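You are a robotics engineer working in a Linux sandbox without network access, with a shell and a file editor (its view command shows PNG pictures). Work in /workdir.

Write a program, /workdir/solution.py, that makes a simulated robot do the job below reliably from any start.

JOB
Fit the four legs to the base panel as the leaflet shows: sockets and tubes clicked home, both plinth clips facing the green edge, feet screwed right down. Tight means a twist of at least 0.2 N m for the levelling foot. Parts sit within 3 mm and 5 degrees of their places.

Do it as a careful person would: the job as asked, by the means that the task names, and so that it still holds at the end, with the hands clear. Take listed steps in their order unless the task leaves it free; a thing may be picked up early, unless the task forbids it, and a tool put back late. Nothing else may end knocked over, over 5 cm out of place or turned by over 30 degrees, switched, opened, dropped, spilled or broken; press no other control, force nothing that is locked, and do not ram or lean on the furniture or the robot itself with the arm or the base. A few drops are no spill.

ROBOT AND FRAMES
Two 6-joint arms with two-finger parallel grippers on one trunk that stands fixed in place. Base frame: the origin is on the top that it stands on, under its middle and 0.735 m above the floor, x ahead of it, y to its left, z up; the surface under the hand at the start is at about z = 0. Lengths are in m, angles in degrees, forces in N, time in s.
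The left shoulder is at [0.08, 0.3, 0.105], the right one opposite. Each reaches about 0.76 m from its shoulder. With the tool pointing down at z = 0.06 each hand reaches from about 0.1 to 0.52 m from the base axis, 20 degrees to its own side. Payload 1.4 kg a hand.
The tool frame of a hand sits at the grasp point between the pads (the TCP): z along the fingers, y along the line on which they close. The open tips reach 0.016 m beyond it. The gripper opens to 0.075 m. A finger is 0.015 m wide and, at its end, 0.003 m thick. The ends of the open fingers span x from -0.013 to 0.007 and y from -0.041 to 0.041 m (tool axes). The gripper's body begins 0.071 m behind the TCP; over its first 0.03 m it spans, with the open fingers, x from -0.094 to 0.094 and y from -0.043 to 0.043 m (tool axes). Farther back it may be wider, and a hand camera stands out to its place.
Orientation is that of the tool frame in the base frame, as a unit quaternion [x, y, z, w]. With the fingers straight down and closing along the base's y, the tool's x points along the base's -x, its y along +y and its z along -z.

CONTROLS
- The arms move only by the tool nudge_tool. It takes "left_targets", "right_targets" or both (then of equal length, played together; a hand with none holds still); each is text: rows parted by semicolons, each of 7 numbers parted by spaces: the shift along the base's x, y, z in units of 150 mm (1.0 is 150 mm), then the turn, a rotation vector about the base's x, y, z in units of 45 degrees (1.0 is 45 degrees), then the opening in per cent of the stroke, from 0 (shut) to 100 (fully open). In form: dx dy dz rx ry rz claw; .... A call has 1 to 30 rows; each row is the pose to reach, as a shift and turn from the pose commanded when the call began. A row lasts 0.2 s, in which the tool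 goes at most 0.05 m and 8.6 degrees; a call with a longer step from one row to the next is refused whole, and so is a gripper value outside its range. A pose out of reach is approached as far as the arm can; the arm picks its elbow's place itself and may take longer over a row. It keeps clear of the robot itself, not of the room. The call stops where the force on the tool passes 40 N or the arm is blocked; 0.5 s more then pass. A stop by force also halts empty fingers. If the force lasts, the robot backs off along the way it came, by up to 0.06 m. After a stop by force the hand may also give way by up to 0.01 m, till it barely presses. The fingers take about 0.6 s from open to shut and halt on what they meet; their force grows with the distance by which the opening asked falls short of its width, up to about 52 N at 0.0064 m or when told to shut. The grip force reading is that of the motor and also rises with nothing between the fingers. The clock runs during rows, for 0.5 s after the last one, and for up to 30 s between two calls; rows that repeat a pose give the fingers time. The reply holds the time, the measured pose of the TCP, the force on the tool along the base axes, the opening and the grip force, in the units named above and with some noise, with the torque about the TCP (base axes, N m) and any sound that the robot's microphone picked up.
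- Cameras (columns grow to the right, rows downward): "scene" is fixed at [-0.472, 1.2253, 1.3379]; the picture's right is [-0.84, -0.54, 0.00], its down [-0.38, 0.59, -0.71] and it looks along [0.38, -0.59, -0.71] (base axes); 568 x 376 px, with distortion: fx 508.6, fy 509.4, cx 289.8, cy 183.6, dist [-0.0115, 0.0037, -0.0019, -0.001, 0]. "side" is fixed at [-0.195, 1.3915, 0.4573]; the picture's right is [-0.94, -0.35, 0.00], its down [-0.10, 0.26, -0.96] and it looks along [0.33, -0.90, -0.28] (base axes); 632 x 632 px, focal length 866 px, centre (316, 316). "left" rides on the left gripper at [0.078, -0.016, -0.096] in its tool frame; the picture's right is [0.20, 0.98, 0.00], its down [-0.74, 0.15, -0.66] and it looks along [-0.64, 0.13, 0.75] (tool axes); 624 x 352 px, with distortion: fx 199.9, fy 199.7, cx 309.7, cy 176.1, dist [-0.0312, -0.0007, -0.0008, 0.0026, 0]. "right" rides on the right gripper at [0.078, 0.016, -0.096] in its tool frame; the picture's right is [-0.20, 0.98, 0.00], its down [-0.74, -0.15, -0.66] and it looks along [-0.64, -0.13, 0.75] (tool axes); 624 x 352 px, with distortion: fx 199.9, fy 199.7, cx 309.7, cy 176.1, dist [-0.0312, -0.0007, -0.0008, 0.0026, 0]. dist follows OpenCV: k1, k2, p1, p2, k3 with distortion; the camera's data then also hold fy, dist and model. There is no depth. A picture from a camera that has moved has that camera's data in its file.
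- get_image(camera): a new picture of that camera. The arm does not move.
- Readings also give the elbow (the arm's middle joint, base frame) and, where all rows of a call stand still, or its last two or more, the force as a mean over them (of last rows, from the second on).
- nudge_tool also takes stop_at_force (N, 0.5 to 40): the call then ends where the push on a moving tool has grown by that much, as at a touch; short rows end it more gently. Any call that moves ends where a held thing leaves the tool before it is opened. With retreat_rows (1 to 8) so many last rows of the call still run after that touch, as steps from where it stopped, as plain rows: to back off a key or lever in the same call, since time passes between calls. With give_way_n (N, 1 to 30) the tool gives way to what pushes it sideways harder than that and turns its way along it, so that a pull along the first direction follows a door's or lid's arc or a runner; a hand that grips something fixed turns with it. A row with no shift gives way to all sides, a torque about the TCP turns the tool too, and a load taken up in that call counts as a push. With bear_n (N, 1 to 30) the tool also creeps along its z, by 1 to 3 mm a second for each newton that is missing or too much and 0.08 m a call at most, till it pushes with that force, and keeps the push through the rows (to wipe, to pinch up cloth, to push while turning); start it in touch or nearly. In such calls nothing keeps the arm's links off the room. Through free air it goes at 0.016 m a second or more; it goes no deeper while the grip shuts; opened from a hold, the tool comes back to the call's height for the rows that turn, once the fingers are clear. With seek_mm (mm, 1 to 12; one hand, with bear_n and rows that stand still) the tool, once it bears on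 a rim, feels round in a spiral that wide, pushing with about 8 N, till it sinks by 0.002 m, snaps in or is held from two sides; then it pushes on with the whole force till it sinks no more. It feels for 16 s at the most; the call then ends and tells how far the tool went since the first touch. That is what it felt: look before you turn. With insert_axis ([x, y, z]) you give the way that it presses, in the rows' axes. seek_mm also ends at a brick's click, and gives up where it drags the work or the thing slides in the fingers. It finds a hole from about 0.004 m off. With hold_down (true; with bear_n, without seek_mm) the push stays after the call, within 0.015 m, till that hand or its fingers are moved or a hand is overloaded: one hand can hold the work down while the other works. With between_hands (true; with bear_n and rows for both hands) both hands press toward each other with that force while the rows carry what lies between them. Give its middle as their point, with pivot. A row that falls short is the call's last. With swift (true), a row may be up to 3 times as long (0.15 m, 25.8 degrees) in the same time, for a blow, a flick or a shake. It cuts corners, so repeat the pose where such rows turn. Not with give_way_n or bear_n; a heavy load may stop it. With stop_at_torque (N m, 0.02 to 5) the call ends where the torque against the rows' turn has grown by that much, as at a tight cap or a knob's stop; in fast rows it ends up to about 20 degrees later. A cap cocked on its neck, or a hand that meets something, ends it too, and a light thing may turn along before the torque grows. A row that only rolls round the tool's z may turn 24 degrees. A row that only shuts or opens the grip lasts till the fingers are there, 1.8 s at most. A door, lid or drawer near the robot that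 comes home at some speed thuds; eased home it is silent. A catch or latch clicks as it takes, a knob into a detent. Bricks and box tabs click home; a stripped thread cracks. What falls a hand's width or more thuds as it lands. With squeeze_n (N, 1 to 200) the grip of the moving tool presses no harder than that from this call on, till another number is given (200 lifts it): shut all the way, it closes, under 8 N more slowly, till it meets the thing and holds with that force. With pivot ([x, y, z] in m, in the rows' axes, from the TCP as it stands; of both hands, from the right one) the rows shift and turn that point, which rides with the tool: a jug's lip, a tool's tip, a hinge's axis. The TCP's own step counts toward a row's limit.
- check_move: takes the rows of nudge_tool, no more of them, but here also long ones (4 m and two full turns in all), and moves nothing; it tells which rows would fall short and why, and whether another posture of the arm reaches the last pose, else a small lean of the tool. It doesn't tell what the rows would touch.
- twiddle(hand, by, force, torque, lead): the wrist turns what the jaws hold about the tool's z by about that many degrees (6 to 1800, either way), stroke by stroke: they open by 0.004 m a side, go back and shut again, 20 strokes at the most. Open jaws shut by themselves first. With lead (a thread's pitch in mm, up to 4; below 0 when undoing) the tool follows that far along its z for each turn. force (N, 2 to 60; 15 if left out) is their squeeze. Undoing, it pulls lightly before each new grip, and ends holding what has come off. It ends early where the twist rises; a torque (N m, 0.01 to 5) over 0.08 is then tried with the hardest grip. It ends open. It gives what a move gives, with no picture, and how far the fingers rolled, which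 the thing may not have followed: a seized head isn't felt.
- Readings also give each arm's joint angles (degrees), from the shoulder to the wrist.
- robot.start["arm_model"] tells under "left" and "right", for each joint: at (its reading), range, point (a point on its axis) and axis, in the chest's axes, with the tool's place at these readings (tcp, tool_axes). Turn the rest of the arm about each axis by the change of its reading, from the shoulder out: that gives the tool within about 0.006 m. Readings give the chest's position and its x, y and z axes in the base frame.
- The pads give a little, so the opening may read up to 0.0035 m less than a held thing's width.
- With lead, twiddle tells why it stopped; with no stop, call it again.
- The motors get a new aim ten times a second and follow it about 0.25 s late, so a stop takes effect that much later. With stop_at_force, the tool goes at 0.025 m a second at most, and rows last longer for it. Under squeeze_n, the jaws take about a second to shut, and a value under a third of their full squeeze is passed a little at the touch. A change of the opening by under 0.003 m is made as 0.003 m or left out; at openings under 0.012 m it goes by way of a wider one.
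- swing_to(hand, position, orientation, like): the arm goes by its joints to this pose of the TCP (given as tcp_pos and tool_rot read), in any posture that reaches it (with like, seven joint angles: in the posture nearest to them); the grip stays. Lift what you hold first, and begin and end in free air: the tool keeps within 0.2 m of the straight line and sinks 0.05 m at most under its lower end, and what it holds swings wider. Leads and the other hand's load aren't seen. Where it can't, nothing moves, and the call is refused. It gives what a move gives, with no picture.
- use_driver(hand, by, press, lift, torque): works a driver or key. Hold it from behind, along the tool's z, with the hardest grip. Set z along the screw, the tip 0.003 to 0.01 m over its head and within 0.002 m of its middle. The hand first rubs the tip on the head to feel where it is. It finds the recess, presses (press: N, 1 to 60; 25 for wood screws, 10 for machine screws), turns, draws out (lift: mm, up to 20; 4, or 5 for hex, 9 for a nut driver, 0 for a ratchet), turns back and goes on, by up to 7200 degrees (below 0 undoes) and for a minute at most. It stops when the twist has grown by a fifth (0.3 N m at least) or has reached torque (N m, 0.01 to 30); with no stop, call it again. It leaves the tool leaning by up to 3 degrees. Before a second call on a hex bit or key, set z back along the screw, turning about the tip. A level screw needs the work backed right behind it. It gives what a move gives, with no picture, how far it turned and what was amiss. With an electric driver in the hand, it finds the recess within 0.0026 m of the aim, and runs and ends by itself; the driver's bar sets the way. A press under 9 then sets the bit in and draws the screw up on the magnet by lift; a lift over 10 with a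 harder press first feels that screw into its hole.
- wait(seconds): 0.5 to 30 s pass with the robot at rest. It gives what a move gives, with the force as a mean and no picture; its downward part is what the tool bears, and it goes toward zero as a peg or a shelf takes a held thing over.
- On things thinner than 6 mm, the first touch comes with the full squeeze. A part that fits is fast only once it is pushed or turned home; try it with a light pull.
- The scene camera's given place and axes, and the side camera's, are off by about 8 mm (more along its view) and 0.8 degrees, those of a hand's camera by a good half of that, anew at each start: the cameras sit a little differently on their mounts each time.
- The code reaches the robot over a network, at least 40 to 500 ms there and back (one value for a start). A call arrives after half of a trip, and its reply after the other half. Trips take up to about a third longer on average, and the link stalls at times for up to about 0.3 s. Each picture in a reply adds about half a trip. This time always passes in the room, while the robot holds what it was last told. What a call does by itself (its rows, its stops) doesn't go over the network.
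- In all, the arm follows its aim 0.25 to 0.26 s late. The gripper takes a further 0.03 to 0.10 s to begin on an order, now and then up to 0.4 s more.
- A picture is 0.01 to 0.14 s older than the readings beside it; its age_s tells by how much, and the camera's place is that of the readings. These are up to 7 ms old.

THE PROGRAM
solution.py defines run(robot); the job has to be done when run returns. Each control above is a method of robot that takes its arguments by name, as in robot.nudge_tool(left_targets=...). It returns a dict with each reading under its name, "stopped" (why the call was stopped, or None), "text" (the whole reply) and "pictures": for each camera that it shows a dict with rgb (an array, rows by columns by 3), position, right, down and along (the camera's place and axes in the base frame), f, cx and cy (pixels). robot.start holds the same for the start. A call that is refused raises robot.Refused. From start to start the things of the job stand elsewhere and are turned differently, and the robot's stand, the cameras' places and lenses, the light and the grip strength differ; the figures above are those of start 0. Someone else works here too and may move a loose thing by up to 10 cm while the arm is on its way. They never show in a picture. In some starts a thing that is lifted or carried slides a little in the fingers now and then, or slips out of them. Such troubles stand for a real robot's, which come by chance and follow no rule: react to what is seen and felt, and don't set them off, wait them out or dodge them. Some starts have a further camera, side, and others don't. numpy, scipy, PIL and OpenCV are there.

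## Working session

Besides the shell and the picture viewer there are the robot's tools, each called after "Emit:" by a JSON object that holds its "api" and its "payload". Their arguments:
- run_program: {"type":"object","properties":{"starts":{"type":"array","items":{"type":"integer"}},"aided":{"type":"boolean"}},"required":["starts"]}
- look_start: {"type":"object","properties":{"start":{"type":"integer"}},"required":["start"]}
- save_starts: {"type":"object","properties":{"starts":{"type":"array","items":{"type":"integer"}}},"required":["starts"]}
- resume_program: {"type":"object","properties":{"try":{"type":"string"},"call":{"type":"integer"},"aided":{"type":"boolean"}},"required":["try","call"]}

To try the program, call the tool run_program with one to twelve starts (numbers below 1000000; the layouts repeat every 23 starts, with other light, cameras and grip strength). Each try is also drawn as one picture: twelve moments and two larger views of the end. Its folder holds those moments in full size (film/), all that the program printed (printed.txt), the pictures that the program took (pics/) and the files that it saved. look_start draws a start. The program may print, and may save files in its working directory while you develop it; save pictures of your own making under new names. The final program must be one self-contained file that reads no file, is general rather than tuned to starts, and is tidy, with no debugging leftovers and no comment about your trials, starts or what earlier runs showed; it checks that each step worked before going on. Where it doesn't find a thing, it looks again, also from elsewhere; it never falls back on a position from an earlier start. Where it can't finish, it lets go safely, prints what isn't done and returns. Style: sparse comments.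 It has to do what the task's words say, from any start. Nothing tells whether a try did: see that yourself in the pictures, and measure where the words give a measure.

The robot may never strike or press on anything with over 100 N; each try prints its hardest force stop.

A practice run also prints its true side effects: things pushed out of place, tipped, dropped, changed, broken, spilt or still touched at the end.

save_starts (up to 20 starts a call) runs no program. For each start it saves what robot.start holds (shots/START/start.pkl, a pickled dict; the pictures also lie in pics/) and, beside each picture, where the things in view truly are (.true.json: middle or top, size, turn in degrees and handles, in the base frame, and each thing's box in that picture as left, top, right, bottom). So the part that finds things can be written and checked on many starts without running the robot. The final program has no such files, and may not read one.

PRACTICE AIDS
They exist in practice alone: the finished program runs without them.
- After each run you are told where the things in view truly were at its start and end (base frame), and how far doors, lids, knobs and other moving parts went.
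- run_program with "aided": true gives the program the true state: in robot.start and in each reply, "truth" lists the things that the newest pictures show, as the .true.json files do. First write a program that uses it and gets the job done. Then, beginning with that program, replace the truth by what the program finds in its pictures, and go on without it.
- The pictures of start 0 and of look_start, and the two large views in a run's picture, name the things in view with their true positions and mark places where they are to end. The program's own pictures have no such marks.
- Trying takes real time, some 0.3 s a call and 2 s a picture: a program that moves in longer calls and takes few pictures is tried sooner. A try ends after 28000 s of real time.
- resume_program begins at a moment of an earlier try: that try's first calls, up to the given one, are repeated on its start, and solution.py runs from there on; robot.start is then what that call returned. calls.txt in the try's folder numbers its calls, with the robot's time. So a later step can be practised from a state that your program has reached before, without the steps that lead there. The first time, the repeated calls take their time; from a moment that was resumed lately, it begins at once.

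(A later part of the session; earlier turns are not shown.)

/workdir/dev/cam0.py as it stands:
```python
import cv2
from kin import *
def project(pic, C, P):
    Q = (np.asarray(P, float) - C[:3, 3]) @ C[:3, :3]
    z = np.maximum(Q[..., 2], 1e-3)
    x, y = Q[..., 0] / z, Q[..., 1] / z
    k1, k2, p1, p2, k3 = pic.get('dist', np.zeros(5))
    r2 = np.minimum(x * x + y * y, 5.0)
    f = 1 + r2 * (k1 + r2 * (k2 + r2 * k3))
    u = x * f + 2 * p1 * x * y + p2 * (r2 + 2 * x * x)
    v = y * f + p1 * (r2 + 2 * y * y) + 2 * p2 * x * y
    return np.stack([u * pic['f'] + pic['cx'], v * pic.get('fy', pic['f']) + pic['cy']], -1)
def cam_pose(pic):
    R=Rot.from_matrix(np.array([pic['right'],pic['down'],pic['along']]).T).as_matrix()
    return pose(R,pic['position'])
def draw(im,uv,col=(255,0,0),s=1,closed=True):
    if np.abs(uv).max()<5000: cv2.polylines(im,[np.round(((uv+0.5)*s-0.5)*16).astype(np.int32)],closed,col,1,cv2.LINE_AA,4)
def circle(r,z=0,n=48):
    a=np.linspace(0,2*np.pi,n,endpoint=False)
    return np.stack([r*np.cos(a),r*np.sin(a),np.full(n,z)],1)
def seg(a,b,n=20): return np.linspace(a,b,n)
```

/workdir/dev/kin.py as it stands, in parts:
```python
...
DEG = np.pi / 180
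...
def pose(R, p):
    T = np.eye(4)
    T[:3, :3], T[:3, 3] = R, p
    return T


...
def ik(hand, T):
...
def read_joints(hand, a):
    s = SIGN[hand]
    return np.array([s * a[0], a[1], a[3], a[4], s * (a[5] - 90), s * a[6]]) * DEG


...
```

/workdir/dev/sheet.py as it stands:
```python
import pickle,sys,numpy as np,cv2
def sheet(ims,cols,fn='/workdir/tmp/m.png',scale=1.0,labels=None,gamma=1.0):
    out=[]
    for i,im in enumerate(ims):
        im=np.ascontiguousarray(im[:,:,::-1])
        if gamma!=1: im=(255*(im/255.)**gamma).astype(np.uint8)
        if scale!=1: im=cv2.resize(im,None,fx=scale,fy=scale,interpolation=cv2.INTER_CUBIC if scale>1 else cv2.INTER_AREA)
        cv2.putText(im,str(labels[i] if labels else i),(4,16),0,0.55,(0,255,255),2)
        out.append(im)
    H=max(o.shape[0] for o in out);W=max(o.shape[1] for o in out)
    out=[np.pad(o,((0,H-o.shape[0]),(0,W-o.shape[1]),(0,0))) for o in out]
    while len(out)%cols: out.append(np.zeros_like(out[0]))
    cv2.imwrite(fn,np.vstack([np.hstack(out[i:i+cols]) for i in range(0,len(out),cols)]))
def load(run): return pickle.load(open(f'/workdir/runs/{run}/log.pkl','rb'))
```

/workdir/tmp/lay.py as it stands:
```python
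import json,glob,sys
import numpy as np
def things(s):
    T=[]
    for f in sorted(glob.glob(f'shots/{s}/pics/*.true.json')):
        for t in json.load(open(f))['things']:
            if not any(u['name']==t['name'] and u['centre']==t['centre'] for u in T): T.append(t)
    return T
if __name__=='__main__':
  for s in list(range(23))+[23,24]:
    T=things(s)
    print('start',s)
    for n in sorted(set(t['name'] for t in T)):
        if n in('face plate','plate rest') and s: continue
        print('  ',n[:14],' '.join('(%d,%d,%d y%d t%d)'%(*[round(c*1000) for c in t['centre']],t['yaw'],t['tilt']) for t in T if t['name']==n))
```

```bash
cd /workdir && cat dev/vis.py dev/lib.py dev/fit3.py
```

```text
def skew(v):
    return np.array([[0, -v[2], v[1]], [v[2], 0, -v[0]], [-v[1], v[0], 0]])


def unit(v):
    return v / np.maximum(np.linalg.norm(v, axis=-1, keepdims=True), 1e-12)


def apply(T, P):
    return P @ T[:3, :3].T + T[:3, 3]


def nudge(d):
    """The pose for a small shift d[:3] and turn d[3:]."""
    return pose(cv2.Rodrigues(np.array(d[3:], float))[0], d[:3])


def gap(T):
    return np.r_[T[:3, 3], Rot.from_matrix(T[:3, :3]).as_rotvec()]


def adjoint(T):
    A = np.zeros((6, 6))
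    A[:3, :3] = A[3:, 3:] = T[:3, :3]
    A[:3, 3:] = skew(T[:3, 3]) @ T[:3, :3]
    return A


def ring(n):
    a = (np.arange(n) + 0.5) * 2 * np.pi / n
    return np.stack([np.cos(a), np.sin(a), np.zeros(n)], 1)


EX, EY, EZ = np.eye(3)


class Shape:
    """A union of upright cylinders (r, z0, z1) and boxes (low, high)."""

    def __init__(self, cylinders=(), boxes=()):
        self.cylinders, self.boxes = cylinders, [np.array(b, float) for b in boxes]

    def depth(self, eye, D, grow=0.0):
        """Where the rays eye + t D enter the shape; inf if they miss it."""
        best = np.full(len(D), np.inf)
        D = np.where(np.abs(D) < 1e-9, 1e-9, D)
        a, b = D[:, 0] ** 2 + D[:, 1] ** 2, D[:, 0] * eye[0] + D[:, 1] * eye[1]
        for r, z0, z1 in self.cylinders:
            disc = b * b - a * (eye[0] ** 2 + eye[1] ** 2 - (r + grow) ** 2)
            root = np.sqrt(np.maximum(disc, 0))
            ta, tb = (z0 - grow - eye[2]) / D[:, 2], (z1 + grow - eye[2]) / D[:, 2]
            near, far = np.maximum((-b - root) / a, np.minimum(ta, tb)), np.minimum((root - b) / a, np.maximum(ta, tb))
            best = np.where((disc > 0) & (near < far) & (far > 0), np.minimum(best, near), best)
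        for lo, hi in self.boxes:
            ta, tb = (lo - grow - eye) / D, (hi + grow - eye) / D
            near, far = np.minimum(ta, tb).max(1), np.maximum(ta, tb).min(1)
            best = np.where((near < far) & (far > 0), np.minimum(best, near), best)
        return best

    def edges(self, eye, step):
        """Outline points, their tangents and the direction to the brighter side."""
        P, T, N = [], [], []
        d = np.hypot(eye[0], eye[1])
        for r, z0, z1 in self.cylinders:
            c = ring(int(np.clip(2 * np.pi * r / step, 10, 90)))
            facing = c @ eye > r
            for z, up in ((z0, -1), (z1, 1)):
                k = c[facing != (up * (eye[2] - z) > 0)]
                P.append(r * k + z * EZ), T.append(np.cross(EZ, k)), N.append(k + up * EZ)
            if d > r:
                n = max(1, int((z1 - z0) / step))
                zs = z0 + (z1 - z0) * (np.arange(n) + 0.5) / n
                for s in (-1, 1):
                    k = rz(np.arctan2(eye[1], eye[0]) + s * np.arccos(r / d))[:, 0]
                    P.append(r * k + zs[:, None] * EZ), T.append(np.tile(EZ, (n, 1))), N.append(np.tile(k, (n, 1)))
        P, T, N = np.vstack(P), np.vstack(T), np.vstack(N)
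        side = unit(np.cross(T, P - eye))
        side *= np.sign((side * N).sum(1))[:, None]
        free = np.isinf(self.depth(eye, P + 0.0002 * side - eye)) & np.isinf(self.depth(eye, P + 0.6 * step * side - eye))
        return P[free], T[free], side[free]


def stroke(a, b, n, bright):
    a, b = np.array(a, float), np.array(b, float)
    s = (np.arange(n)[:, None] + 0.5) / n
    return a + (b - a) * s, np.tile(unit(b - a), (n, 1)), np.tile(bright, (n, 1))


class Panel(Shape):
    """Origin in the middle of the top face; the green edge is at -x."""

    def __init__(self, front=-0.14, green=-0.128, back=0.14, side=0.132, hx0=-0.09, hx1=0.09, hy=0.09, hr=0.0075):
        super().__init__(boxes=[([front, -side, -0.018], [back, side, 0])])
        self.holes = np.array([[x, y, 0] for x in (hx0, hx1) for y in (-hy, hy)])
        c = ring(14)
        parts = [stroke([green, -side, 0], [green, side, 0], 40, EX), stroke([back, -side, 0], [back, side, 0], 30, -EX)]
        parts += [stroke([green, s * side, 0], [back, s * side, 0], 30, -s * EY) for s in (-1, 1)]
        parts += [(h + hr * c, np.cross(EZ, c), c) for h in self.holes]
        self.lines = [np.vstack(v).astype(float) for v in zip(*parts)]

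    def edges(self, eye, step):
        return self.lines


class Shot:
    def __init__(self, pic):
        self.rgb = pic['rgb']
        self.f, self.c = np.array([pic['f'], pic.get('fy', pic['f'])]), np.array([pic['cx'], pic['cy']])
        self.dist = np.array(pic.get('dist', np.zeros(5)), float)
        self.gray = self.rgb.astype(np.float32).mean(2)
        self.gray /= np.percentile(self.gray, 80)
        self.h, self.w = self.gray.shape
        self.hidden = np.zeros((self.h, self.w), np.uint8)
        self.slopes = {}

    def project(self, Q):
        xy = Q[..., :2] / np.maximum(Q[..., 2:], 1e-3)
        x, y = xy[..., 0], xy[..., 1]
        k1, k2, p1, p2, k3 = self.dist
        r2 = np.minimum(x * x + y * y, 5.0)
        k = 1 + r2 * (k1 + r2 * (k2 + r2 * k3))
        return np.stack([x * k + 2 * p1 * x * y + p2 * (r2 + 2 * x * x), y * k + p1 * (r2 + 2 * y * y) + 2 * p2 * x * y], -1) * self.f + self.c

    def rays(self, uv):
        uv = np.asarray(uv, float).reshape(-1, 2)
        Q = np.c_[(uv - self.c) / self.f, np.ones(len(uv))]
        for _ in range(8):
            Q[:, :2] += (uv - self.project(Q)) / self.f
        return Q

    def sees(self, Q, border=3):
        uv = self.project(Q)
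        ok = (Q[:, 2] > 0.02) & (uv >= border).all(1) & (uv[:, 0] < self.w - 1 - border) & (uv[:, 1] < self.h - 1 - border)
        i = np.where(ok[:, None], uv + 0.5, 0).astype(int)
        return ok & (self.hidden[i[:, 1], i[:, 0]] == 0)

    def slope(self, sigma):
        """Gradient of the root of the brightness, about 1 across an edge of full contrast."""
        if sigma not in self.slopes:
            g = cv2.GaussianBlur(np.sqrt(self.gray), (0, 0), sigma)
            gy, gx = np.gradient(g)
            self.slopes[sigma] = np.dstack([gx, gy]) * np.float32(2.5 * np.hypot(sigma, 0.8)) * (self.hidden == 0)[..., None]
        return self.slopes[sigma]


class Edges:
    """Edge points in the camera's frame, with how a small motion of them in that frame shows in the picture."""

    def __init__(self, shot, Q, T, N):
        self.shot, self.Q = shot, Q
        self.uv = shot.project(Q)
        A = np.stack([(shot.project(Q + 1e-6 * e) - self.uv) / 1e-6 for e in np.eye(3)], 2)
        t = unit(np.einsum('nij,nj->ni', A, T))
        n = np.stack([-t[:, 1], t[:, 0]], 1)
        self.n = n * np.sign(np.einsum('ni,nij,nj->n', n, A, N))[:, None]
        self.flow = np.concatenate([A, np.cross(Q[:, None, :], A)], 2)
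        self.J = np.einsum('ni,nij->nj', self.n, self.flow)

    def find(self, reach, least=0.02):
        """Offset along the normal to the best rise in brightness, and its height."""
        s = np.arange(-reach - 1.5, reach + 1.6, 0.5)
        t = np.stack([-self.n[:, 1], self.n[:, 0]], 1)
        line = self.uv[:, None, :] + s[None, :, None] * self.n[:, None, :]
        v = sum(cv2.remap(self.shot.gray, (line + k * t[:, None, :]).astype(np.float32), None, cv2.INTER_LINEAR, borderMode=cv2.BORDER_REPLICATE) for k in (-0.8, 0, 0.8)) / 3
        g = v[:, 4:] + v[:, 3:-1] - v[:, 1:-3] - v[:, :-4]
        s = s[2:-2]
        peak = (g[:, 1:-1] >= g[:, 2:]) & (g[:, 1:-1] > g[:, :-2])
        k = (np.sqrt(np.maximum(g[:, 1:-1], 0)) * peak * np.exp(-0.5 * (s[1:-1] / reach) ** 2)).argmax(1) + 1
        i = np.arange(len(k))
        a, b, c = g[i, k - 1], g[i, k], g[i, k + 1]
        off = s[k] + 0.25 * np.clip((a - c) / np.minimum(a - 2 * b + c, -1e-9), -1, 1)
        return off, np.where(peak[i, k - 1] & (b > 2 * least), b / 2, 0)


def outline(shot, shape, X, others=(), pixels=2.5):
    """Edges of the shape at pose X in the camera's frame that the others leave clear."""
    eye = inv(X)[:3, 3]
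    P, T, N = shape.edges(eye, pixels * np.linalg.norm(eye) / shot.f[0])
    Q = apply(X, P)
    ok = shot.sees(Q)
    for other, Y in others:
        if ok.any():
            Z = inv(Y)
            ok[ok] = np.isinf(other.depth(Z[:3, 3], Q[ok] @ Z[:3, :3].T, 2.0 * np.linalg.norm(Z[:3, 3]) / shot.f[0]))
    return Edges(shot, Q[ok], T[ok] @ X[:3, :3].T, N[ok] @ X[:3, :3].T)


def search(shot, uv, n, flow, rng, count=1500):
    """The standard-normal vector x for which edges shifted by flow @ x lie best on the picture's."""
    k = flow.shape[2]
    spread = np.sqrt((flow ** 2).sum((1, 2)).mean())
    mean, root = np.zeros(k), np.eye(k)
    F = flow.reshape(-1, k).T.astype(np.float32)
    for sigma in [s for s in (5, 3.5, 2.5, 1.7, 1.2, 1.2) if s < max(spread / 2, 1.3)]:
        x = mean + rng.standard_normal((count, k)) @ root.T
        x[0] = mean
        p = uv.astype(np.float32) + (x.astype(np.float32) @ F).reshape(count, -1, 2)
        g = (cv2.remap(shot.slope(sigma), p, None, cv2.INTER_LINEAR) * n.astype(np.float32)).sum(2)
        score = np.tanh(g / 0.15).mean(1) - 0.002 * (x * x).sum(1)
        top = x[np.argsort(-score)[:count // 40]]
        mean = top[:5].mean(0)
        root = 1.2 * np.linalg.cholesky((top - mean).T @ (top - mean) / len(top) + 1e-5 * np.eye(k))
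    return mean, score.max()
import cv2, pickle, time
for f in ('kin.py','vis.py'): exec(open('/workdir/dev/'+f).read())
from sheet import *
from cam0 import draw, cam_pose
np.set_printoptions(linewidth=200,suppress=True,precision=3)
MASKS={'left':[(255,128),(130,235),(130,352),(440,352),(495,282),(372,146),(340,200),(335,262),(245,262),(268,160)],
'right':[(369,128),(494,235),(494,352),(184,352),(129,282),(252,146),(284,200),(289,262),(379,262),(356,160)]}
def mkshot(l):
    s=Shot(l['pic'])
    if l['cam'] in MASKS:
        cv2.fillPoly(s.hidden,[np.array(MASKS[l['cam']])],1)
    return s
def show(shot,E,scale=1.5):
    im=cv2.resize(shot.rgb,None,fx=scale,fy=scale,interpolation=cv2.INTER_CUBIC)
    for e in E:
        for u in e.uv: cv2.circle(im,tuple(np.round(((u+0.5)*scale-0.5)*16).astype(int)),10,(255,0,0),-1,cv2.LINE_AA,4)
    return im
from lib import *
from scipy.optimize import least_squares
out=pickle.load(open('fit2.pkl','rb'))
def mount(hand):
    s=SIGN[hand]
    a=np.array([-0.6423,-0.133*s,0.7549]);r=np.array([-0.2028*s,0.9792,0]);a/=np.linalg.norm(a);r-=a*(a@r);r/=np.linalg.norm(r)
    return pose(np.array([r,np.cross(a,r),a]).T,[0.0788,0.0156*s,-0.0961])
def grav(h,q,com=(-0.035,0,-0.11)):
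    T,pt,ax=chain(h,q)
    ms=[(1.2,(pt[1]+pt[2])/2,1),(0.9,(pt[2]+pt[3])/2,2),(0.45,(pt[3]+pt[4])/2,3),(0.35,pt[4]+0.0*T[:3,2],4),(0.6,apply(T,np.array(com)),5)]
    t=np.zeros(6)
    for m,p,k in ms:
        t[:k+1]+=(ax*np.cross(p-pt,[0,0,-9.81*m])).sum(1)[:k+1]
    return t
def plot(panels,cols,W=300,H=200):
    ims=[]
    for title,x,y,c in panels:
        im=np.full((H,W,3),255,np.uint8);x0,x1=x.min()-1e-3,x.max()+1e-3;y0,y1=y.min()-.1,y.max()+.1
        if x0<0<x1: cv2.line(im,(int(-x0/(x1-x0)*W),0),(int(-x0/(x1-x0)*W),H),(200,200,200))
        for a,b,k in zip(x,y,c): cv2.circle(im,(int((a-x0)/(x1-x0)*W),int(H-(b-y0)/(y1-y0)*(H-20))),3,(255,0,0) if k>0 else (0,0,255),-1)
        cv2.putText(im,'%s x %.2f..%.2f y %.1f..%.1f'%(title,x0,x1,y0,y1),(25,12),0,0.38,(0,0,0));cv2.rectangle(im,(0,0),(W-1,H-1),0)
        ims.append(im)
    sheet(ims,cols,labels=['']*len(ims))
if __name__=='__main__':
  pan=[]
  for run in ('006_start3','006_start13','006_start17'):
    for h in ('left','right'):
        O=[o for o in out if o['run']==run and o['l']['hand']==h]
        Q=np.array([ik(h,cam_pose(o['l']['pic'])@inv(mount(h))) if 0 else read_joints(h,o['l']['r'][h+'_joint angles']) for o in O])
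        Qc=np.array([ik(h,o['l']['cmd']) for o in O])
        G=np.array([grav(h,q) for q in Q])
        def E(m): return np.array([ik(h,o['C']@inv(mount(h)@nudge(m))) for o in O])-Q
        def res(m):
            e=E(m)/DEG;r=[]
            for j in range(6):
                A=np.c_[np.ones(len(O)),G[:,j],np.tanh(G[:,j]/.03),np.sign(Qc-Q)[:,j]]
                r.append((e[:,j]-A@np.linalg.lstsq(A,e[:,j],rcond=None)[0])/(0.1 if j<3 else 0.3))
            return np.r_[np.concatenate(r),m/np.array([.003]*3+[.007]*3)]
        m=least_squares(res,np.zeros(6),loss='soft_l1',x_scale=.003).x
        e=E(m)/DEG
        print(run,h,'mount',m[:3]*1000,m[3:]/DEG,'mean',e.mean(0),'sd',e.std(0), 'fit sd',np.median([np.sqrt(np.diag(np.linalg.inv(o['H']))) for o in O],0)*1000)
        pan+=[('%s%s j%d'%(run[-2:],h[0],j),G[:,j] if j else (Qc-Q)[:,0]/DEG,e[:,j],(Qc-Q)[:,j]) for j in range(6)]
  plot(pan,6)
```

View /workdir/start0/pics/000_scene.png

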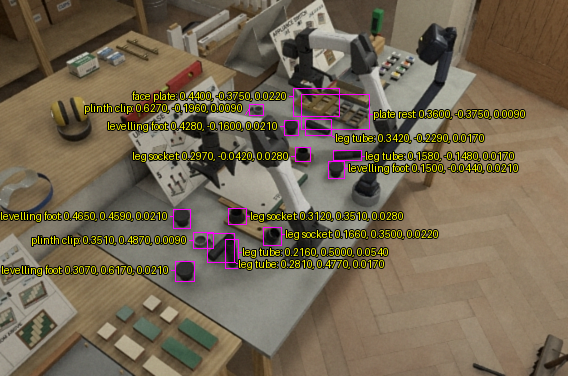

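```bash
cd /workdir && cat dev/sheet.py dev/exp3.py dev/fit5.py && ls runs/005_start0 runs/005_start0/pics | head -60 && python3 tmp/lay.py | head -60
```

```text
import pickle,sys,numpy as np,cv2
def sheet(ims,cols,fn='/workdir/tmp/m.png',scale=1.0,labels=None,gamma=1.0):
    out=[]
    for i,im in enumerate(ims):
        im=np.ascontiguousarray(im[:,:,::-1])
        if gamma!=1: im=(255*(im/255.)**gamma).astype(np.uint8)
        if scale!=1: im=cv2.resize(im,None,fx=scale,fy=scale,interpolation=cv2.INTER_CUBIC if scale>1 else cv2.INTER_AREA)
        cv2.putText(im,str(labels[i] if labels else i),(4,16),0,0.55,(0,255,255),2)
        out.append(im)
    H=max(o.shape[0] for o in out);W=max(o.shape[1] for o in out)
    out=[np.pad(o,((0,H-o.shape[0]),(0,W-o.shape[1]),(0,0))) for o in out]
    while len(out)%cols: out.append(np.zeros_like(out[0]))
    cv2.imwrite(fn,np.vstack([np.hstack(out[i:i+cols]) for i in range(0,len(out),cols)]))
def load(run): return pickle.load(open(f'/workdir/runs/{run}/log.pkl','rb'))


def run(robot):
    arms={h:Arm(robot,h) for h in ('left','right')}
    LOG.append(dict(kind='start',r=robot.start))
    for h,a in arms.items():
        T=a.T.copy();T[2,3]=0.14
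        a.swing(T)
    for h,p,az,tilt in (('left',(0.33,0.12),-35,0),('left',(0.42,0.10),-30,30),('right',(0.44,0.06),43,40)):
        a=arms[h];m=np.array([1,1,1,1,1,1]) if h=='left' else np.array([-1,1,1,1,-1,-1])
        R=tool_rot(az*DEG,tilt*DEG);at=lambda z:pose(R,[*p,z])
        a.grip=0
        a.joints(ik(h,at(0.13)));a.line(at(0.05));a.wait();a.look(tag='free')
        for z in np.arange(0.04,-0.06,-0.008):
            ok=a.line(at(z),hold=3);a.look(tag='press')
            if not ok or abs(a.r[h+'_force'][2])>33: break
        a.line(at(0.06),step=0.01,hold=2);a.wait()
        a.line(at(0.0),step=0.01,stop_at_force=6);a.log('sof',a.r);a.wait();a.wait()
        a.cmd=a.T;a.line(a.cmd+pose(np.zeros((3,3)),[0,0,.02])-pose(np.zeros((3,3)),[0,0,0]),hold=2);a.wait()
        a.swing(at(0.042));a.wait()
        a.line(a.cmd,hold=15,bear_n=20);a.log('bear',a.r);a.look(tag='bear');a.wait();a.wait()
        a.cmd=a.T;a.line(a.cmd+pose(np.zeros((3,3)),[0,0,.03])-pose(np.zeros((3,3)),[0,0,0]),hold=2);a.wait()
        a.swing(at(0.13));a.wait()
        if tilt:
            # small steps: friction band
            q=ik(h,a.cmd)
            for d in list(np.arange(0.25,2.1,.25))+list(np.arange(1.75,-2.1,-.25)):
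                a.joints(q+d*DEG);a.log('band',a.r)
            a.joints(np.array([40,-15,100,80,0,0])*m*DEG)
    save()
from fit3 import *
SZ=dict(mount=6,off=6,base=5,lash=6,flex=4,links=3,glash=4,scale=6,ecc=12)
def model(h,q,qc,p):
    g=grav(h,q);z=lambda k:p.get(k,np.zeros(SZ[k]))
    e=z('off')+z('lash')*np.tanh((qc-q)/(0.1*DEG))+z('scale')*(q-np.array([0,0,90,60,0,0])*DEG)+z('ecc')[:6]*np.sin(2*q)+z('ecc')[6:]*np.cos(2*q)
    e[1:5]+=z('flex')*g[1:5]*[.1,.1,1,1]+z('glash')*np.tanh(g[1:5]/.03)
    T,pt,ax=chain(h,q+e*DEG)
    T[:3,3]+=np.array([unit(pt[2]-pt[1]),unit(pt[3]-pt[2]),unit(pt[4]-pt[3])]).T@z('links')*.001
    B=pose(np.eye(3),arm_base(h))
    return B@nudge(np.r_[z('base')[:3]*.001,z('base')[3:]*DEG,0])@inv(B)@T@mount(h)@nudge(z('mount')*([.001]*3+[DEG]*3))
PR=dict(mount=[4,4,4,.4,.4,.4],off=[3]*6,base=[10,10,10,2,2],lash=[.3]*6,flex=[1]*4,links=[2]*3,glash=[.3]*4,scale=[1]*6,ecc=[.5]*12)
Wt=np.array([1/.0003]*3+[1/.0015]*3)
for keys in (['mount','off','base','lash'],['mount','off','base','lash','flex'],['mount','off','base','lash','flex','links'],['mount','off','base','lash','flex','glash'],['mount','off','base','lash','flex','scale'],['mount','off','base','lash','flex','ecc']):
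    print(keys)
    for run in ('006_start3','006_start13','006_start17'):
      for h in ('left','right'):
        O=[o for o in out if o['run']==run and o['l']['hand']==h]
        D=[(read_joints(h,o['l']['r'][h+'_joint angles']),ik(h,o['l']['cmd']),o['C']) for o in O]
        un=lambda x:dict(zip(keys,np.split(x,np.cumsum([SZ[k] for k in keys])[:-1])))
        pr=np.concatenate([PR[k] for k in keys])
        f=lambda x:np.r_[np.concatenate([gap(inv(model(h,q,qc,un(x)))@C)*Wt for q,qc,C in D]),x/pr]
        x=np.zeros(len(pr))
        for it in range(3):
            r=f(x);J=np.array([(f(x+1e-4*e)-r)/1e-4 for e in np.eye(len(x))]).T;x-=np.linalg.lstsq(J,r,rcond=None)[0]
        r=f(x)[:6*len(D)].reshape(-1,6)/Wt
        print('   ',(r.std(0)[:3]*1000).round(2),(r.std(0)[3:]/DEG).round(2),*(([k,v.round(2)] for k,v in un(x).items()) if keys[-1]=='flex' else [un(x)[keys[-1]].round(2)]))
runs/005_start0:
calls.txt
film
film.png
log.pkl
pics
printed.txt
solution.py

runs/005_start0/pics:
000_left.json
000_left.png
000_right.json
000_right.png
000_scene.json
000_scene.png
000_side.json
000_side.png
009_left.json
009_left.png
017_left.json
017_left.png
025_left.json
025_left.png
028_left.json
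028_left.png
032_left.json
032_left.png
035_left.json
035_left.png
038_left.json
038_left.png
042_left.json
042_left.png
046_left.json
046_left.png
049_left.json
049_left.png
052_left.json
052_left.png
054_left.json
054_left.png
063_right.json
063_right.png
070_right.json
070_right.png
078_right.json
078_right.png
081_right.json
081_right.png
085_right.json
085_right.png
088_right.json
088_right.png
092_right.json
092_right.png
095_right.json
095_right.png
099_right.json
099_right.png
start 0
   face plate (440,-375,22 y-90 t0)
   leg socket (166,350,22 y145 t27) (297,-42,28 y-81 t0) (312,351,28 y-87 t0) (388,-28,28 y-81 t0)
   leg tube (216,500,54 y-90 t0) (158,-148,17 y-139 t90) (281,477,17 y-89 t90) (342,-229,17 y179 t90)
   levelling foot (465,459,21 y-166 t0) (428,-160,21 y67 t0) (307,617,21 y45 t0) (150,-44,21 y121 t0)
   plate rest (360,-375,9 y-90 t0)
   plinth clip (351,487,9 y-33 t0) (627,-196,9 y88 t0)
start 1
   leg socket (153,336,22 y-83 t0) (86,61,22 y82 t0) (391,391,28 y-90 t0) (282,-132,22 y89 t0)
   leg tube (151,470,17 y-66 t90) (168,-192,17 y-10 t90) (302,499,17 y-66 t90) (395,-138,17 y-151 t90)
   levelling foot (481,347,21 y-159 t0) (407,-252,21 y-100 t0) (619,436,21 y129 t0) (568,-238,21 y-97 t0)
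   plinth clip (394,508,9 y115 t0) (574,-153,9 y131 t0)
start 2
   leg socket (101,655,22 y-150 t28) (227,-71,28 y-99 t0) (344,352,22 y-75 t28) (377,-78,22 y95 t28)
   leg tube (247,506,17 y-81 t90) (84,-113,17 y32 t90) (329,525,17 y-46 t90) (173,-238,17 y44 t90)
   levelling foot (417,542,21 y-34 t0) (492,-282,21 y171 t0) (537,547,21 y10 t0) (334,-218,21 y31 t0)
   plinth clip (411,320,9 y180 t0) (451,-159,9 y-134 t0)
   socket block (242,307,9 y-84 t0)
start 3
   leg socket (141,195,22 y0 t0) (128,-126,22 y-27 t28) (412,276,28 y-94 t0) (334,-210,22 y-101 t28)
   leg tube (218,447,17 y-133 t90) (230,-340,17 y-93 t90) (352,367,17 y3 t90) (418,-301,17 y-92 t90)
   levelling foot (556,361,21 y-87 t0) (459,-194,21 y78 t0) (665,381,21 y33 t0) (542,-217,21 y96 t0)
   long green til (140,654,9 y0 t0)
   plinth clip (389,453,9 y-23 t0) (529,-314,9 y160 t0)
   square cream t (249,654,9 y0 t0)
start 4
   leg socket (227,351,22 y-28 t27) (104,11,22 y102 t0) (376,373,28 y-82 t0) (346,-107,22 y19 t28)
   leg tube (244,535,17 y-169 t90) (190,-174,17 y129 t90) (371,444,17 y180 t90) (355,-224,17 y118 t90)
   levelling foot (579,569,21 y139 t0) (449,-60,21 y-143 t0) (390,540,21 y-23 t0) (569,-120,21 y-31 t0)
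   plinth clip (602,440,9 y82 t0) (458,-167,9 y20 t0)
start 5
   leg socket (175,428,22 y-154 t0) (192,-43,28 y-94 t0) (441,373,22 y116 t0) (284,-49,28 y-94 t0)
   leg tube (303,468,17 y-30 t90) (245,-130,17 y-42 t90) (364,595,17 y-58 t90) (413,-188,17 y157 t90)
   levelling foot (511,610,21 y72 t0) (116,-149,21 y-15 t0) (235,568,21 y2 t0) (430,-83,21 y147 t0)
   plinth clip (444,475,9 y90 t0) (569,-129,9 y-6 t0)
start 6
   leg socket (152,328,22 y-82 t0) (154,-60,22 y81 t28) (349,377,28 y-91 t0) (317,-40,28 y-83 t0)
   leg tube (168,534,17 y82 t90) (246,-200,17 y13 t90) (295,565,17 y139 t90) (361,-173,17 y129 t90)
   levelling foot (449,410,21 y113 t0) (455,-66,21 y68 t0) (595,516,21 y168 t0) (453,-245,21 y177 t0)
   plinth clip (476,587,9 y143 t0) (544,-154,9 y-67 t0)
start 7
   leg socket (240,253,28 y-83 t0) (183,-137,22 y-102 t28) (331,264,28 y-83 t0) (334,-145,28 y-84 t0)
   leg tube (213,376,54 y-62 t0) (284,-341,17 y143 t90) (331,461,17 y150 t90) (260,-244,17 y-15 t90)
   levelling foot (415,251,21 y-91 t0) (512,-155,21 y-135 t0) (131,391,21 y49 t0) (422,-207,21 y-84 t0)
   plinth clip (444,449,9 y-167 t0) (533,-313,9 y99 t0)
   socket block (285,258,9 y-83 t0) (289,-149,9 y-84 t0)
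start 8
   leg socket (125,391,22 y81 t28) (205,-62,28 y-80 t0) (263,356,28 y-104 t0) (295,-47,28 y-80 t0)
   leg tube (177,568,17 y103 t90) (234,-181,54 y-103 t0) (365,459,17 y-90 t90) (379,-194,17 y-121 t90)
   levelling foot (460,397,21 y152 t0) (478,-246,21 y71 t0) (413,596,21 y-5 t0) (435,-54,21 y131 t0)
   plinth clip (507,518,9 y-117 t0) (579,-142,9 y76 t0)
start 9
   leg socket (160,70,22 y24 t28) (323,-226,22 y-131 t28) (374,265,28 y-93 t0) (414,-169,28 y-93 t0)
   leg tube (247,384,17 y3 t90) (143,-174,17 y-28 t90) (426,391,17 y29 t90) (408,-293,17 y1 t90)
   levelling foot (469,263,21 y-75 t0) (157,-64,21 y171 t0) (622,397,21 y-149 t0) (222,-344,21 y-11 t0)
   plinth clip (365,484,9 y57 t0) (570,-322,9 y-165 t0)
   socket block (328,268,9 y-93 t0) (368,-166,9 y-93 t0)
start 10
   leg socket (136,390,22 y161 t28) (113,34,22 y33 t0) (284,372,28 y-92 t0) (419,-57,28 y-108 t0)
   leg tube (168,544,17 y117 t90) (190,-126,17 y-64 t90) (396,515,17 y-76 t90) (319,-167,17 y-137 t90)Exception ignored on flushing sys.stdout:
BrokenPipeError: [Errno 32] Broken pipe
```

```bash
cd /workdir/dev && export OMP_NUM_THREADS=1 OPENBLAS_NUM_THREADS=1 && python3 -c "
from sheet import *
L=load('005_start0')
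P=[l for l in L if l['kind']=='pic']
print(len(P),[ (l['cam'],l['tag']) for l in P])
sheet([l['pic']['rgb'] for l in P[:12]],3)
" && echo ok
```

```text
23 [('left', ''), ('left', ''), ('left', ''), ('left', ''), ('left', ''), ('left', ''), ('left', ''), ('left', ''), ('left', ''), ('left', ''), ('left', ''), ('left', ''), ('right', ''), ('right', ''), ('right', ''), ('right', ''), ('right', ''), ('right', ''), ('right', ''), ('right', ''), ('right', ''), ('right', ''), ('right', '')]
ok
```

View /workdir/tmp/m.png

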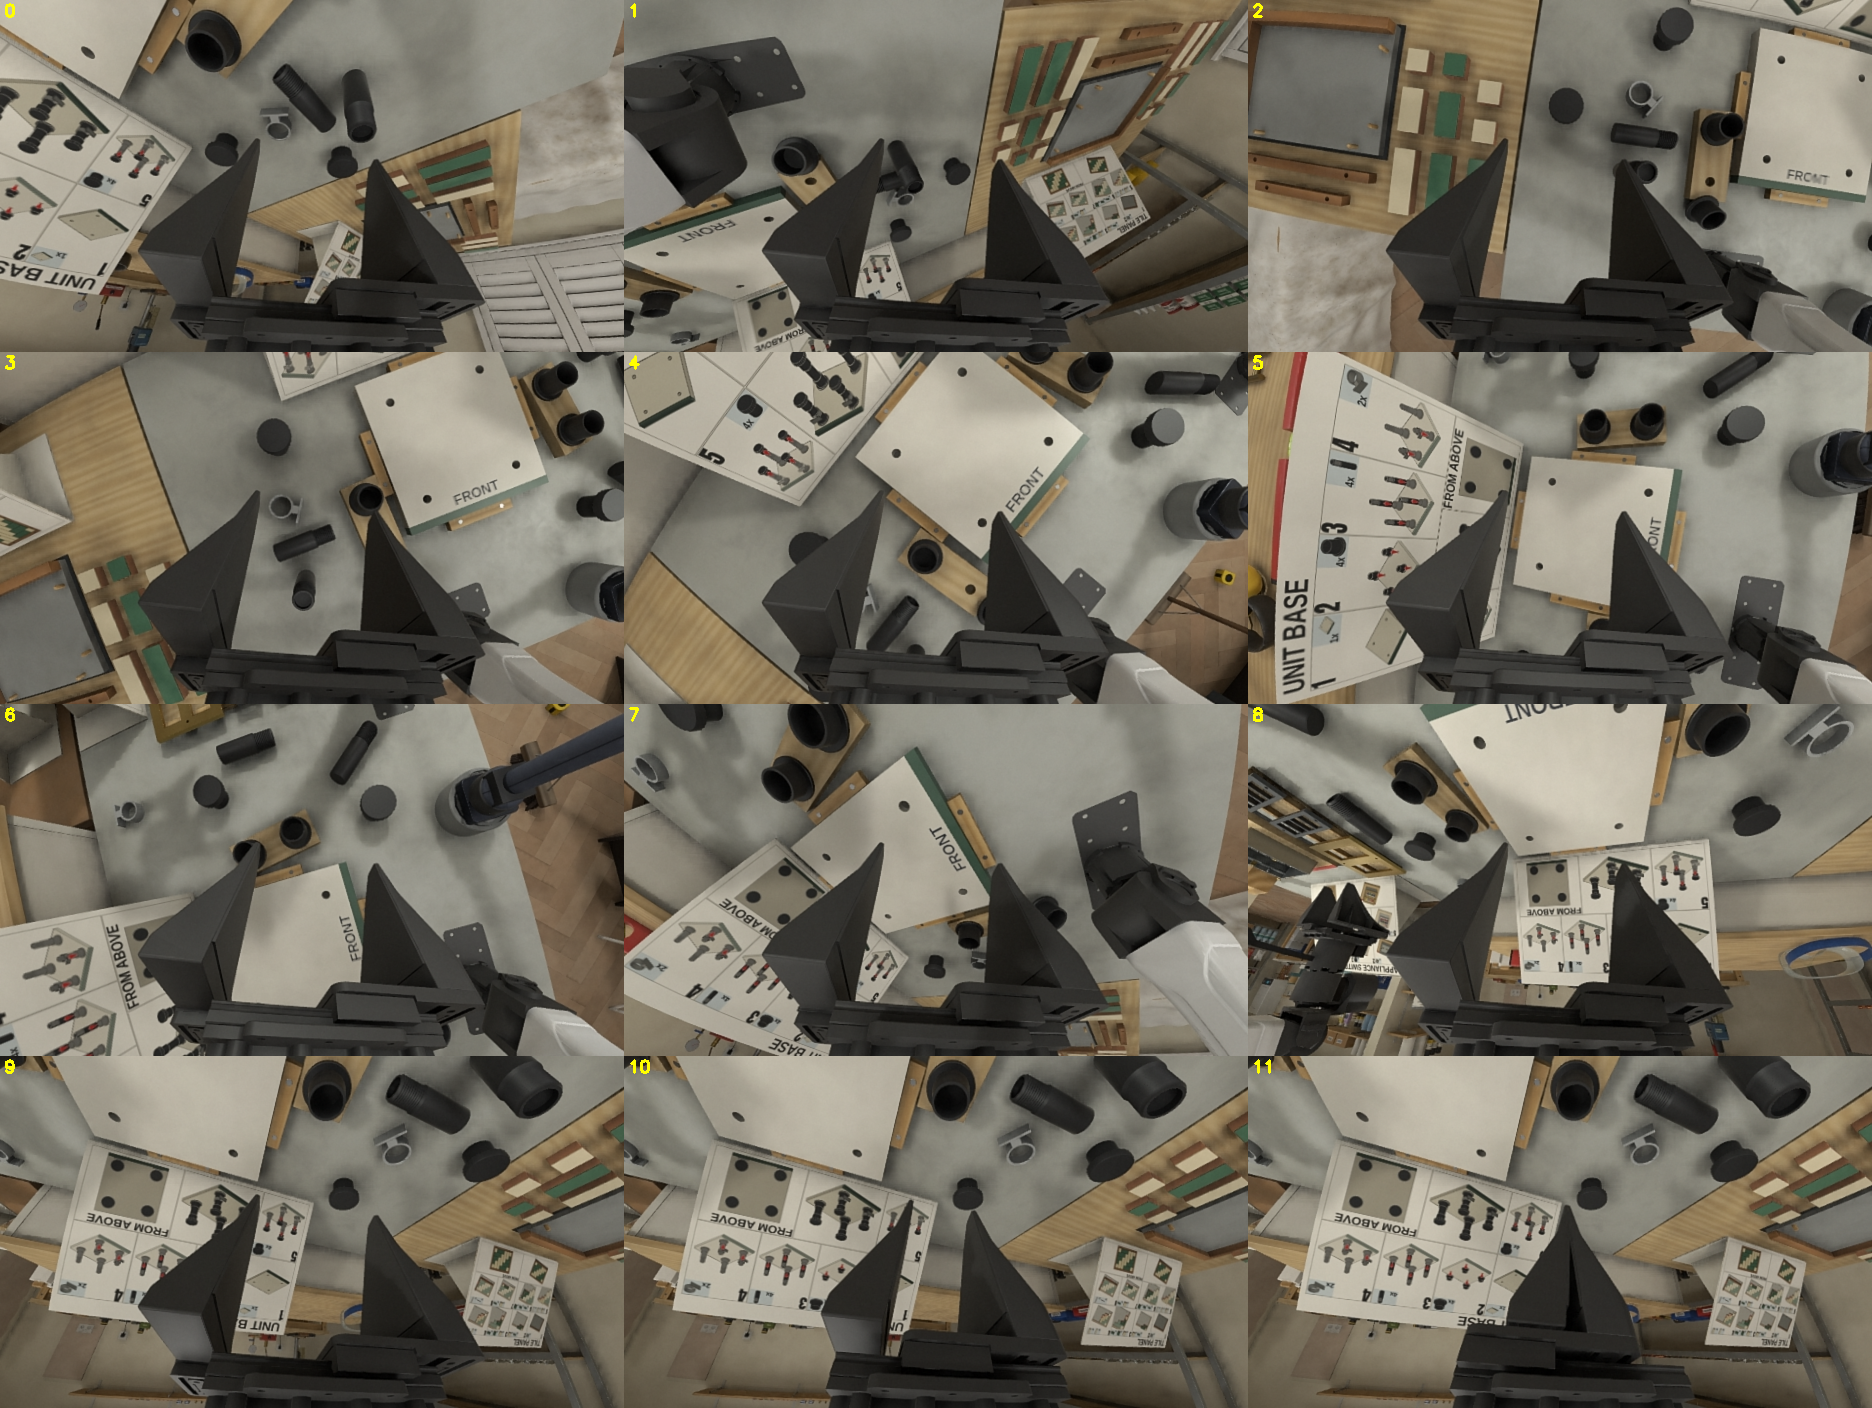

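```bash
cd /workdir/dev && export OMP_NUM_THREADS=1 OPENBLAS_NUM_THREADS=1 && python3 -c "
from lib import *
np.set_printoptions(precision=2)
for run in ('007_start3',):
  L=load(run)
  q0=None
  for l in L:
    if l['kind']=='band':
      h=l['hand'];r=l['r']
      T=pose(Rot.from_quat(r[h+'_tool_rot']).as_matrix(),r[h+'_tcp_pos'])
      q=read_joints(h,r[h+'_joint angles']);qc=ik(h,l['cmd']);q2=ik(h,T)
      if q0 is None or h!=hh:q0=qc;hh=h
      print(h[0],'%.1f'%r['time'],((qc-q0)/DEG)[0].round(2),(q-q0)/DEG,(q2-q)/DEG,r[h+'_force'])
print(L[-1]['r']['text'])
"
```

```text
l 123.3 0.0 [-0.21 -0.44 -0.19 -1.02  0.12 -0.07] [ 0.02 -0.08  0.1  -0.07  0.09  0.07] [0.3, 0.1, 0.1]
l 124.4 0.25 [-0.11 -0.44 -0.19 -0.72  0.22  0.03] [-0.03 -0.03  0.07 -0.01 -0.02 -0.  ] [-0.2, -0.9, 1.0]
l 125.4 0.5 [-0.01 -0.44 -0.19 -0.22  0.22  0.03] [-0.03 -0.01  0.04 -0.03 -0.01 -0.06] [-0.5, 0.5, 0.5]
l 126.5 0.75 [ 0.49 -0.44  0.01 -0.02  0.32  0.23] [ 0.    0.11 -0.08  0.11 -0.02 -0.02] [-0.1, -0.8, 0.6]
l 127.5 1.0 [ 0.59 -0.24  0.51  0.08  0.42  0.53] [ 0.02  0.02  0.13 -0.09  0.03 -0.04] [-0.6, -0.9, 0.2]
l 128.6 1.25 [0.79 0.06 0.91 0.18 0.52 0.83] [ 0.   -0.06  0.05  0.02 -0.    0.03] [0.4, -0.4, 0.4]
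l 129.6 1.5 [1.09 0.46 1.01 0.48 1.02 1.03] [-0.02 -0.06  0.02  0.04 -0.11 -0.04] [-0.2, -0.5, 0.0]
l 130.7 1.75 [1.29 0.86 1.01 0.98 1.02 1.33] [0.07 0.03 0.02 0.02 0.15 0.07] [-0.2, -0.2, 0.2]
l 131.7 1.5 [1.29 0.86 1.01 1.08 1.02 1.43] [-0.02  0.01  0.05 -0.04 -0.11 -0.06] [0.8, 0.1, 0.6]
l 132.8 1.25 [1.29 0.86 1.01 1.08 1.02 1.33] [-0.06  0.01  0.02 -0.02 -0.13  0.01] [-1.0, 0.5, -0.9]
l 133.8 1.0 [1.09 0.86 1.01 1.08 0.92 1.33] [-0.05  0.02 -0.05 -0.01  0.03 -0.05] [0.6, 0.1, -0.2]
l 134.9 0.75 [0.99 0.86 1.01 1.08 0.92 1.03] [-0.03  0.04 -0.1   0.03 -0.06 -0.07] [-1.0, 1.0, -1.1]
l 135.9 0.5 [0.99 0.86 0.91 1.08 0.92 0.93] [ 0.01  0.04 -0.08  0.12 -0.05  0.06] [0.6, 0.3, -0.7]
l 137.0 0.25 [0.59 0.86 0.91 1.08 0.82 0.93] [ 0.03 -0.06  0.04 -0.05  0.03 -0.05] [-0.5, 0.7, -0.8]
l 138.1 0.0 [0.29 0.86 0.41 1.08 0.62 0.53] [ 0.04 -0.01 -0.02  0.09  0.    0.02] [-0.4, -0.2, -0.8]
l 139.2 -0.25 [0.09 0.76 0.41 0.78 0.32 0.13] [-0.01  0.12 -0.09  0.1  -0.05  0.03] [-0.8, 0.0, -0.4]
l 140.2 -0.5 [-0.01  0.76  0.21  0.38  0.22 -0.07] [ 0.02 -0.02 -0.01  0.05 -0.08 -0.01] [1.4, -0.1, -1.1]
l 141.4 -0.75 [-0.11  0.76 -0.19  0.18  0.12 -0.07] [-0.04 -0.07  0.06 -0.09  0.03 -0.04] [0.4, 1.2, -0.6]
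l 142.5 -1.0 [-0.41  0.36 -0.19 -0.02 -0.28 -0.57] [ 0.05 -0.04  0.06 -0.12  0.12  0.01] [0.3, -0.2, -0.8]
l 143.5 -1.25 [-0.81  0.16 -0.39 -0.12 -0.38 -0.67] [ 0.04 -0.05  0.06 -0.06 -0.02  0.03] [0.8, -0.4, -0.7]
l 144.5 -1.5 [-1.01 -0.34 -0.49 -0.72 -0.88 -1.07] [-0.05  0.04  0.02  0.06  0.01 -0.02] [0.5, -0.5, -1.3]
l 145.6 -1.75 [-1.41 -0.54 -0.49 -0.82 -0.98 -1.17] [ 0.03  0.09 -0.14  0.08  0.04  0.07] [0.4, 0.4, -0.9]
l 146.6 -2.0 [-1.71 -0.94 -0.89 -1.32 -1.58 -1.57] [ 0.03  0.06 -0.02  0.03  0.06 -0.06] [0.6, 0.3, -0.7]
l 147.7 -2.25 [-1.71 -0.94 -1.09 -1.42 -1.58 -1.87] [-0.06  0.08 -0.13  0.05 -0.03 -0.05] [0.2, 0.8, -1.3]
r 215.2 0.0 [-0.08 -0.7  -0.27 -0.79 -0.59 -0.35] [-0.03 -0.09  0.24 -0.2  -0.12 -0.07] [1.1, -0.1, 0.7]
r 216.2 0.25 [-0.08 -0.6  -0.27 -0.59 -0.59 -0.35] [-0.02 -0.02 -0.05  0.08 -0.12 -0.02] [-0.3, 0.9, 0.3]
r 217.3 0.5 [ 0.02 -0.6  -0.27 -0.09 -0.49 -0.35] [-0.04  0.04 -0.    0.07  0.    0.07] [-0.5, -1.2, -0.3]
r 218.3 0.75 [ 0.42 -0.4  -0.17  0.01 -0.09  0.25] [ 0.02 -0.09  0.03 -0.03  0.14  0.01] [-0.4, -0.7, 0.7]
r 219.4 1.0 [ 0.72 -0.1   0.33  0.11  0.21  0.45] [-0.04 -0.02 -0.03 -0.01  0.01  0.02] [-0.6, -0.4, 1.3]
r 220.4 1.25 [0.82 0.3  0.43 0.71 0.41 0.55] [ 0.01  0.01  0.01 -0.06  0.07  0.  ] [-0.6, 0.0, -0.3]
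r 221.5 1.5 [0.92 0.3  1.03 0.81 0.51 0.75] [ 0.01  0.09 -0.1   0.03  0.04  0.08] [-0.1, 0.3, 1.5]
r 222.5 1.75 [1.32 0.6  1.13 1.11 0.91 1.05] [-0.01 -0.07  0.04 -0.03 -0.04 -0.06] [-0.1, -0.4, -0.1]
r 223.6 1.5 [1.32 0.6  1.13 1.11 0.91 1.15] [-0.06 -0.   -0.    0.04 -0.09 -0.09] [-0.7, -0.6, 0.9]
r 224.6 1.25 [1.22 0.6  1.13 1.11 0.91 1.15] [ 0.02  0.08 -0.17  0.19  0.05  0.  ] [0.0, -0.8, 0.1]
r 225.7 1.0 [1.02 0.6  1.13 1.11 0.81 1.05] [ 0.   -0.03  0.02 -0.01  0.1   0.01] [0.5, 0.1, -0.3]
r 226.7 0.75 [0.92 0.6  1.13 1.11 0.81 1.05] [ 0.02  0.04 -0.14  0.13 -0.1  -0.01] [-0.8, -0.4, -0.2]
r 227.8 0.5 [0.92 0.6  1.03 1.11 0.81 1.05] [ 0.04  0.01 -0.01  0.06  0.09  0.07] [-1.6, -1.6, -1.6]
r 228.8 0.25 [0.62 0.6  1.03 1.01 0.71 0.75] [-0.03  0.04 -0.06  0.07  0.02  0.05] [-0.1, 0.3, 0.0]
r 229.9 0.0 [0.22 0.6  1.03 0.91 0.61 0.45] [ 0.02 -0.05  0.05 -0.08 -0.02  0.  ] [-0.8, 0.4, -0.9]
r 230.9 -0.25 [0.02 0.6  0.73 0.81 0.41 0.35] [-0.01  0.08 -0.15  0.09 -0.04  0.06] [-0.9, -0.2, -1.4]
r 232.0 -0.5 [-0.08  0.6   0.43  0.41  0.31  0.15] [-0.    0.09 -0.23  0.21 -0.02  0.1 ] [-1.6, -0.5, -1.9]
r 233.1 -0.75 [-0.48  0.6   0.03  0.21 -0.09 -0.05] [ 0.05 -0.02 -0.04  0.01  0.08  0.08] [-1.0, -0.1, -1.2]
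r 234.1 -1.0 [-0.58  0.6  -0.27  0.01 -0.19 -0.25] [ 0.05  0.04 -0.15  0.12 -0.03  0.04] [-0.9, 0.8, -1.3]
r 235.2 -1.25 [-0.88  0.2  -0.37 -0.59 -0.39 -0.55] [ 0.01 -0.07  0.13 -0.1   0.    0.04] [0.0, 0.7, -0.3]
r 236.2 -1.5 [-1.18  0.   -0.37 -0.79 -0.79 -1.05] [-0.03  0.02 -0.01 -0.04 -0.04 -0.07] [-0.1, 1.4, -0.1]
r 237.2 -1.75 [-1.38 -0.1  -0.67 -0.99 -0.99 -1.25] [-0.05  0.07 -0.08  0.12 -0.09 -0.08] [2.0, -0.4, -0.6]
r 238.3 -2.0 [-1.58 -0.1  -1.37 -0.99 -1.09 -1.35] [-0.01  0.03  0.02  0.01 -0.01  0.05] [0.0, 0.8, -1.6]
r 239.3 -2.25 [-1.88 -0.5  -1.57 -0.99 -1.29 -1.45] [ 0.03  0.   -0.04  0.03  0.01 -0.01] [0.3, 0.9, -0.9]
time: 243.8
left_tcp_pos: [0.2227, 0.4391, 0.199]
left_tool_rot: [-0.336, 0.932, 0.05, 0.124]
left_force: [0.3, -0.1, -0.8]
left_torque: [-0.01, -0.04, -0.04]
left_finger_gap: 0.0
left_grip_force: 43.2
left_joint angles: [-40.0, -14.4, 0.0, 99.3, 79.8, 90.5, -0.4]
left_elbow: [0.025, 0.27, 0.361]
right_tcp_pos: [0.2253, -0.4398, 0.2008]
right_tool_rot: [0.342, 0.929, -0.053, 0.132]
right_force: [1.0, -0.3, 1.3]
right_torque: [-0.01, -0.05, -0.04]
right_finger_gap: 0.0
right_grip_force: 44.4
right_joint angles: [-39.8, -14.7, 0.0, 99.1, 79.2, 90.7, 0.5]
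right_elbow: [0.0242, -0.27, 0.3601]
right joints allow a turn about the tool's z of: [130.0, -130.0]
chest position: [0.0001, 0.0001, 0.105]
chest axes: [[1.0, 0.0, 0.0], [0.0, 1.0, 0.0], [0.0, 0.0, 1.0]]
stops so far: 1
```

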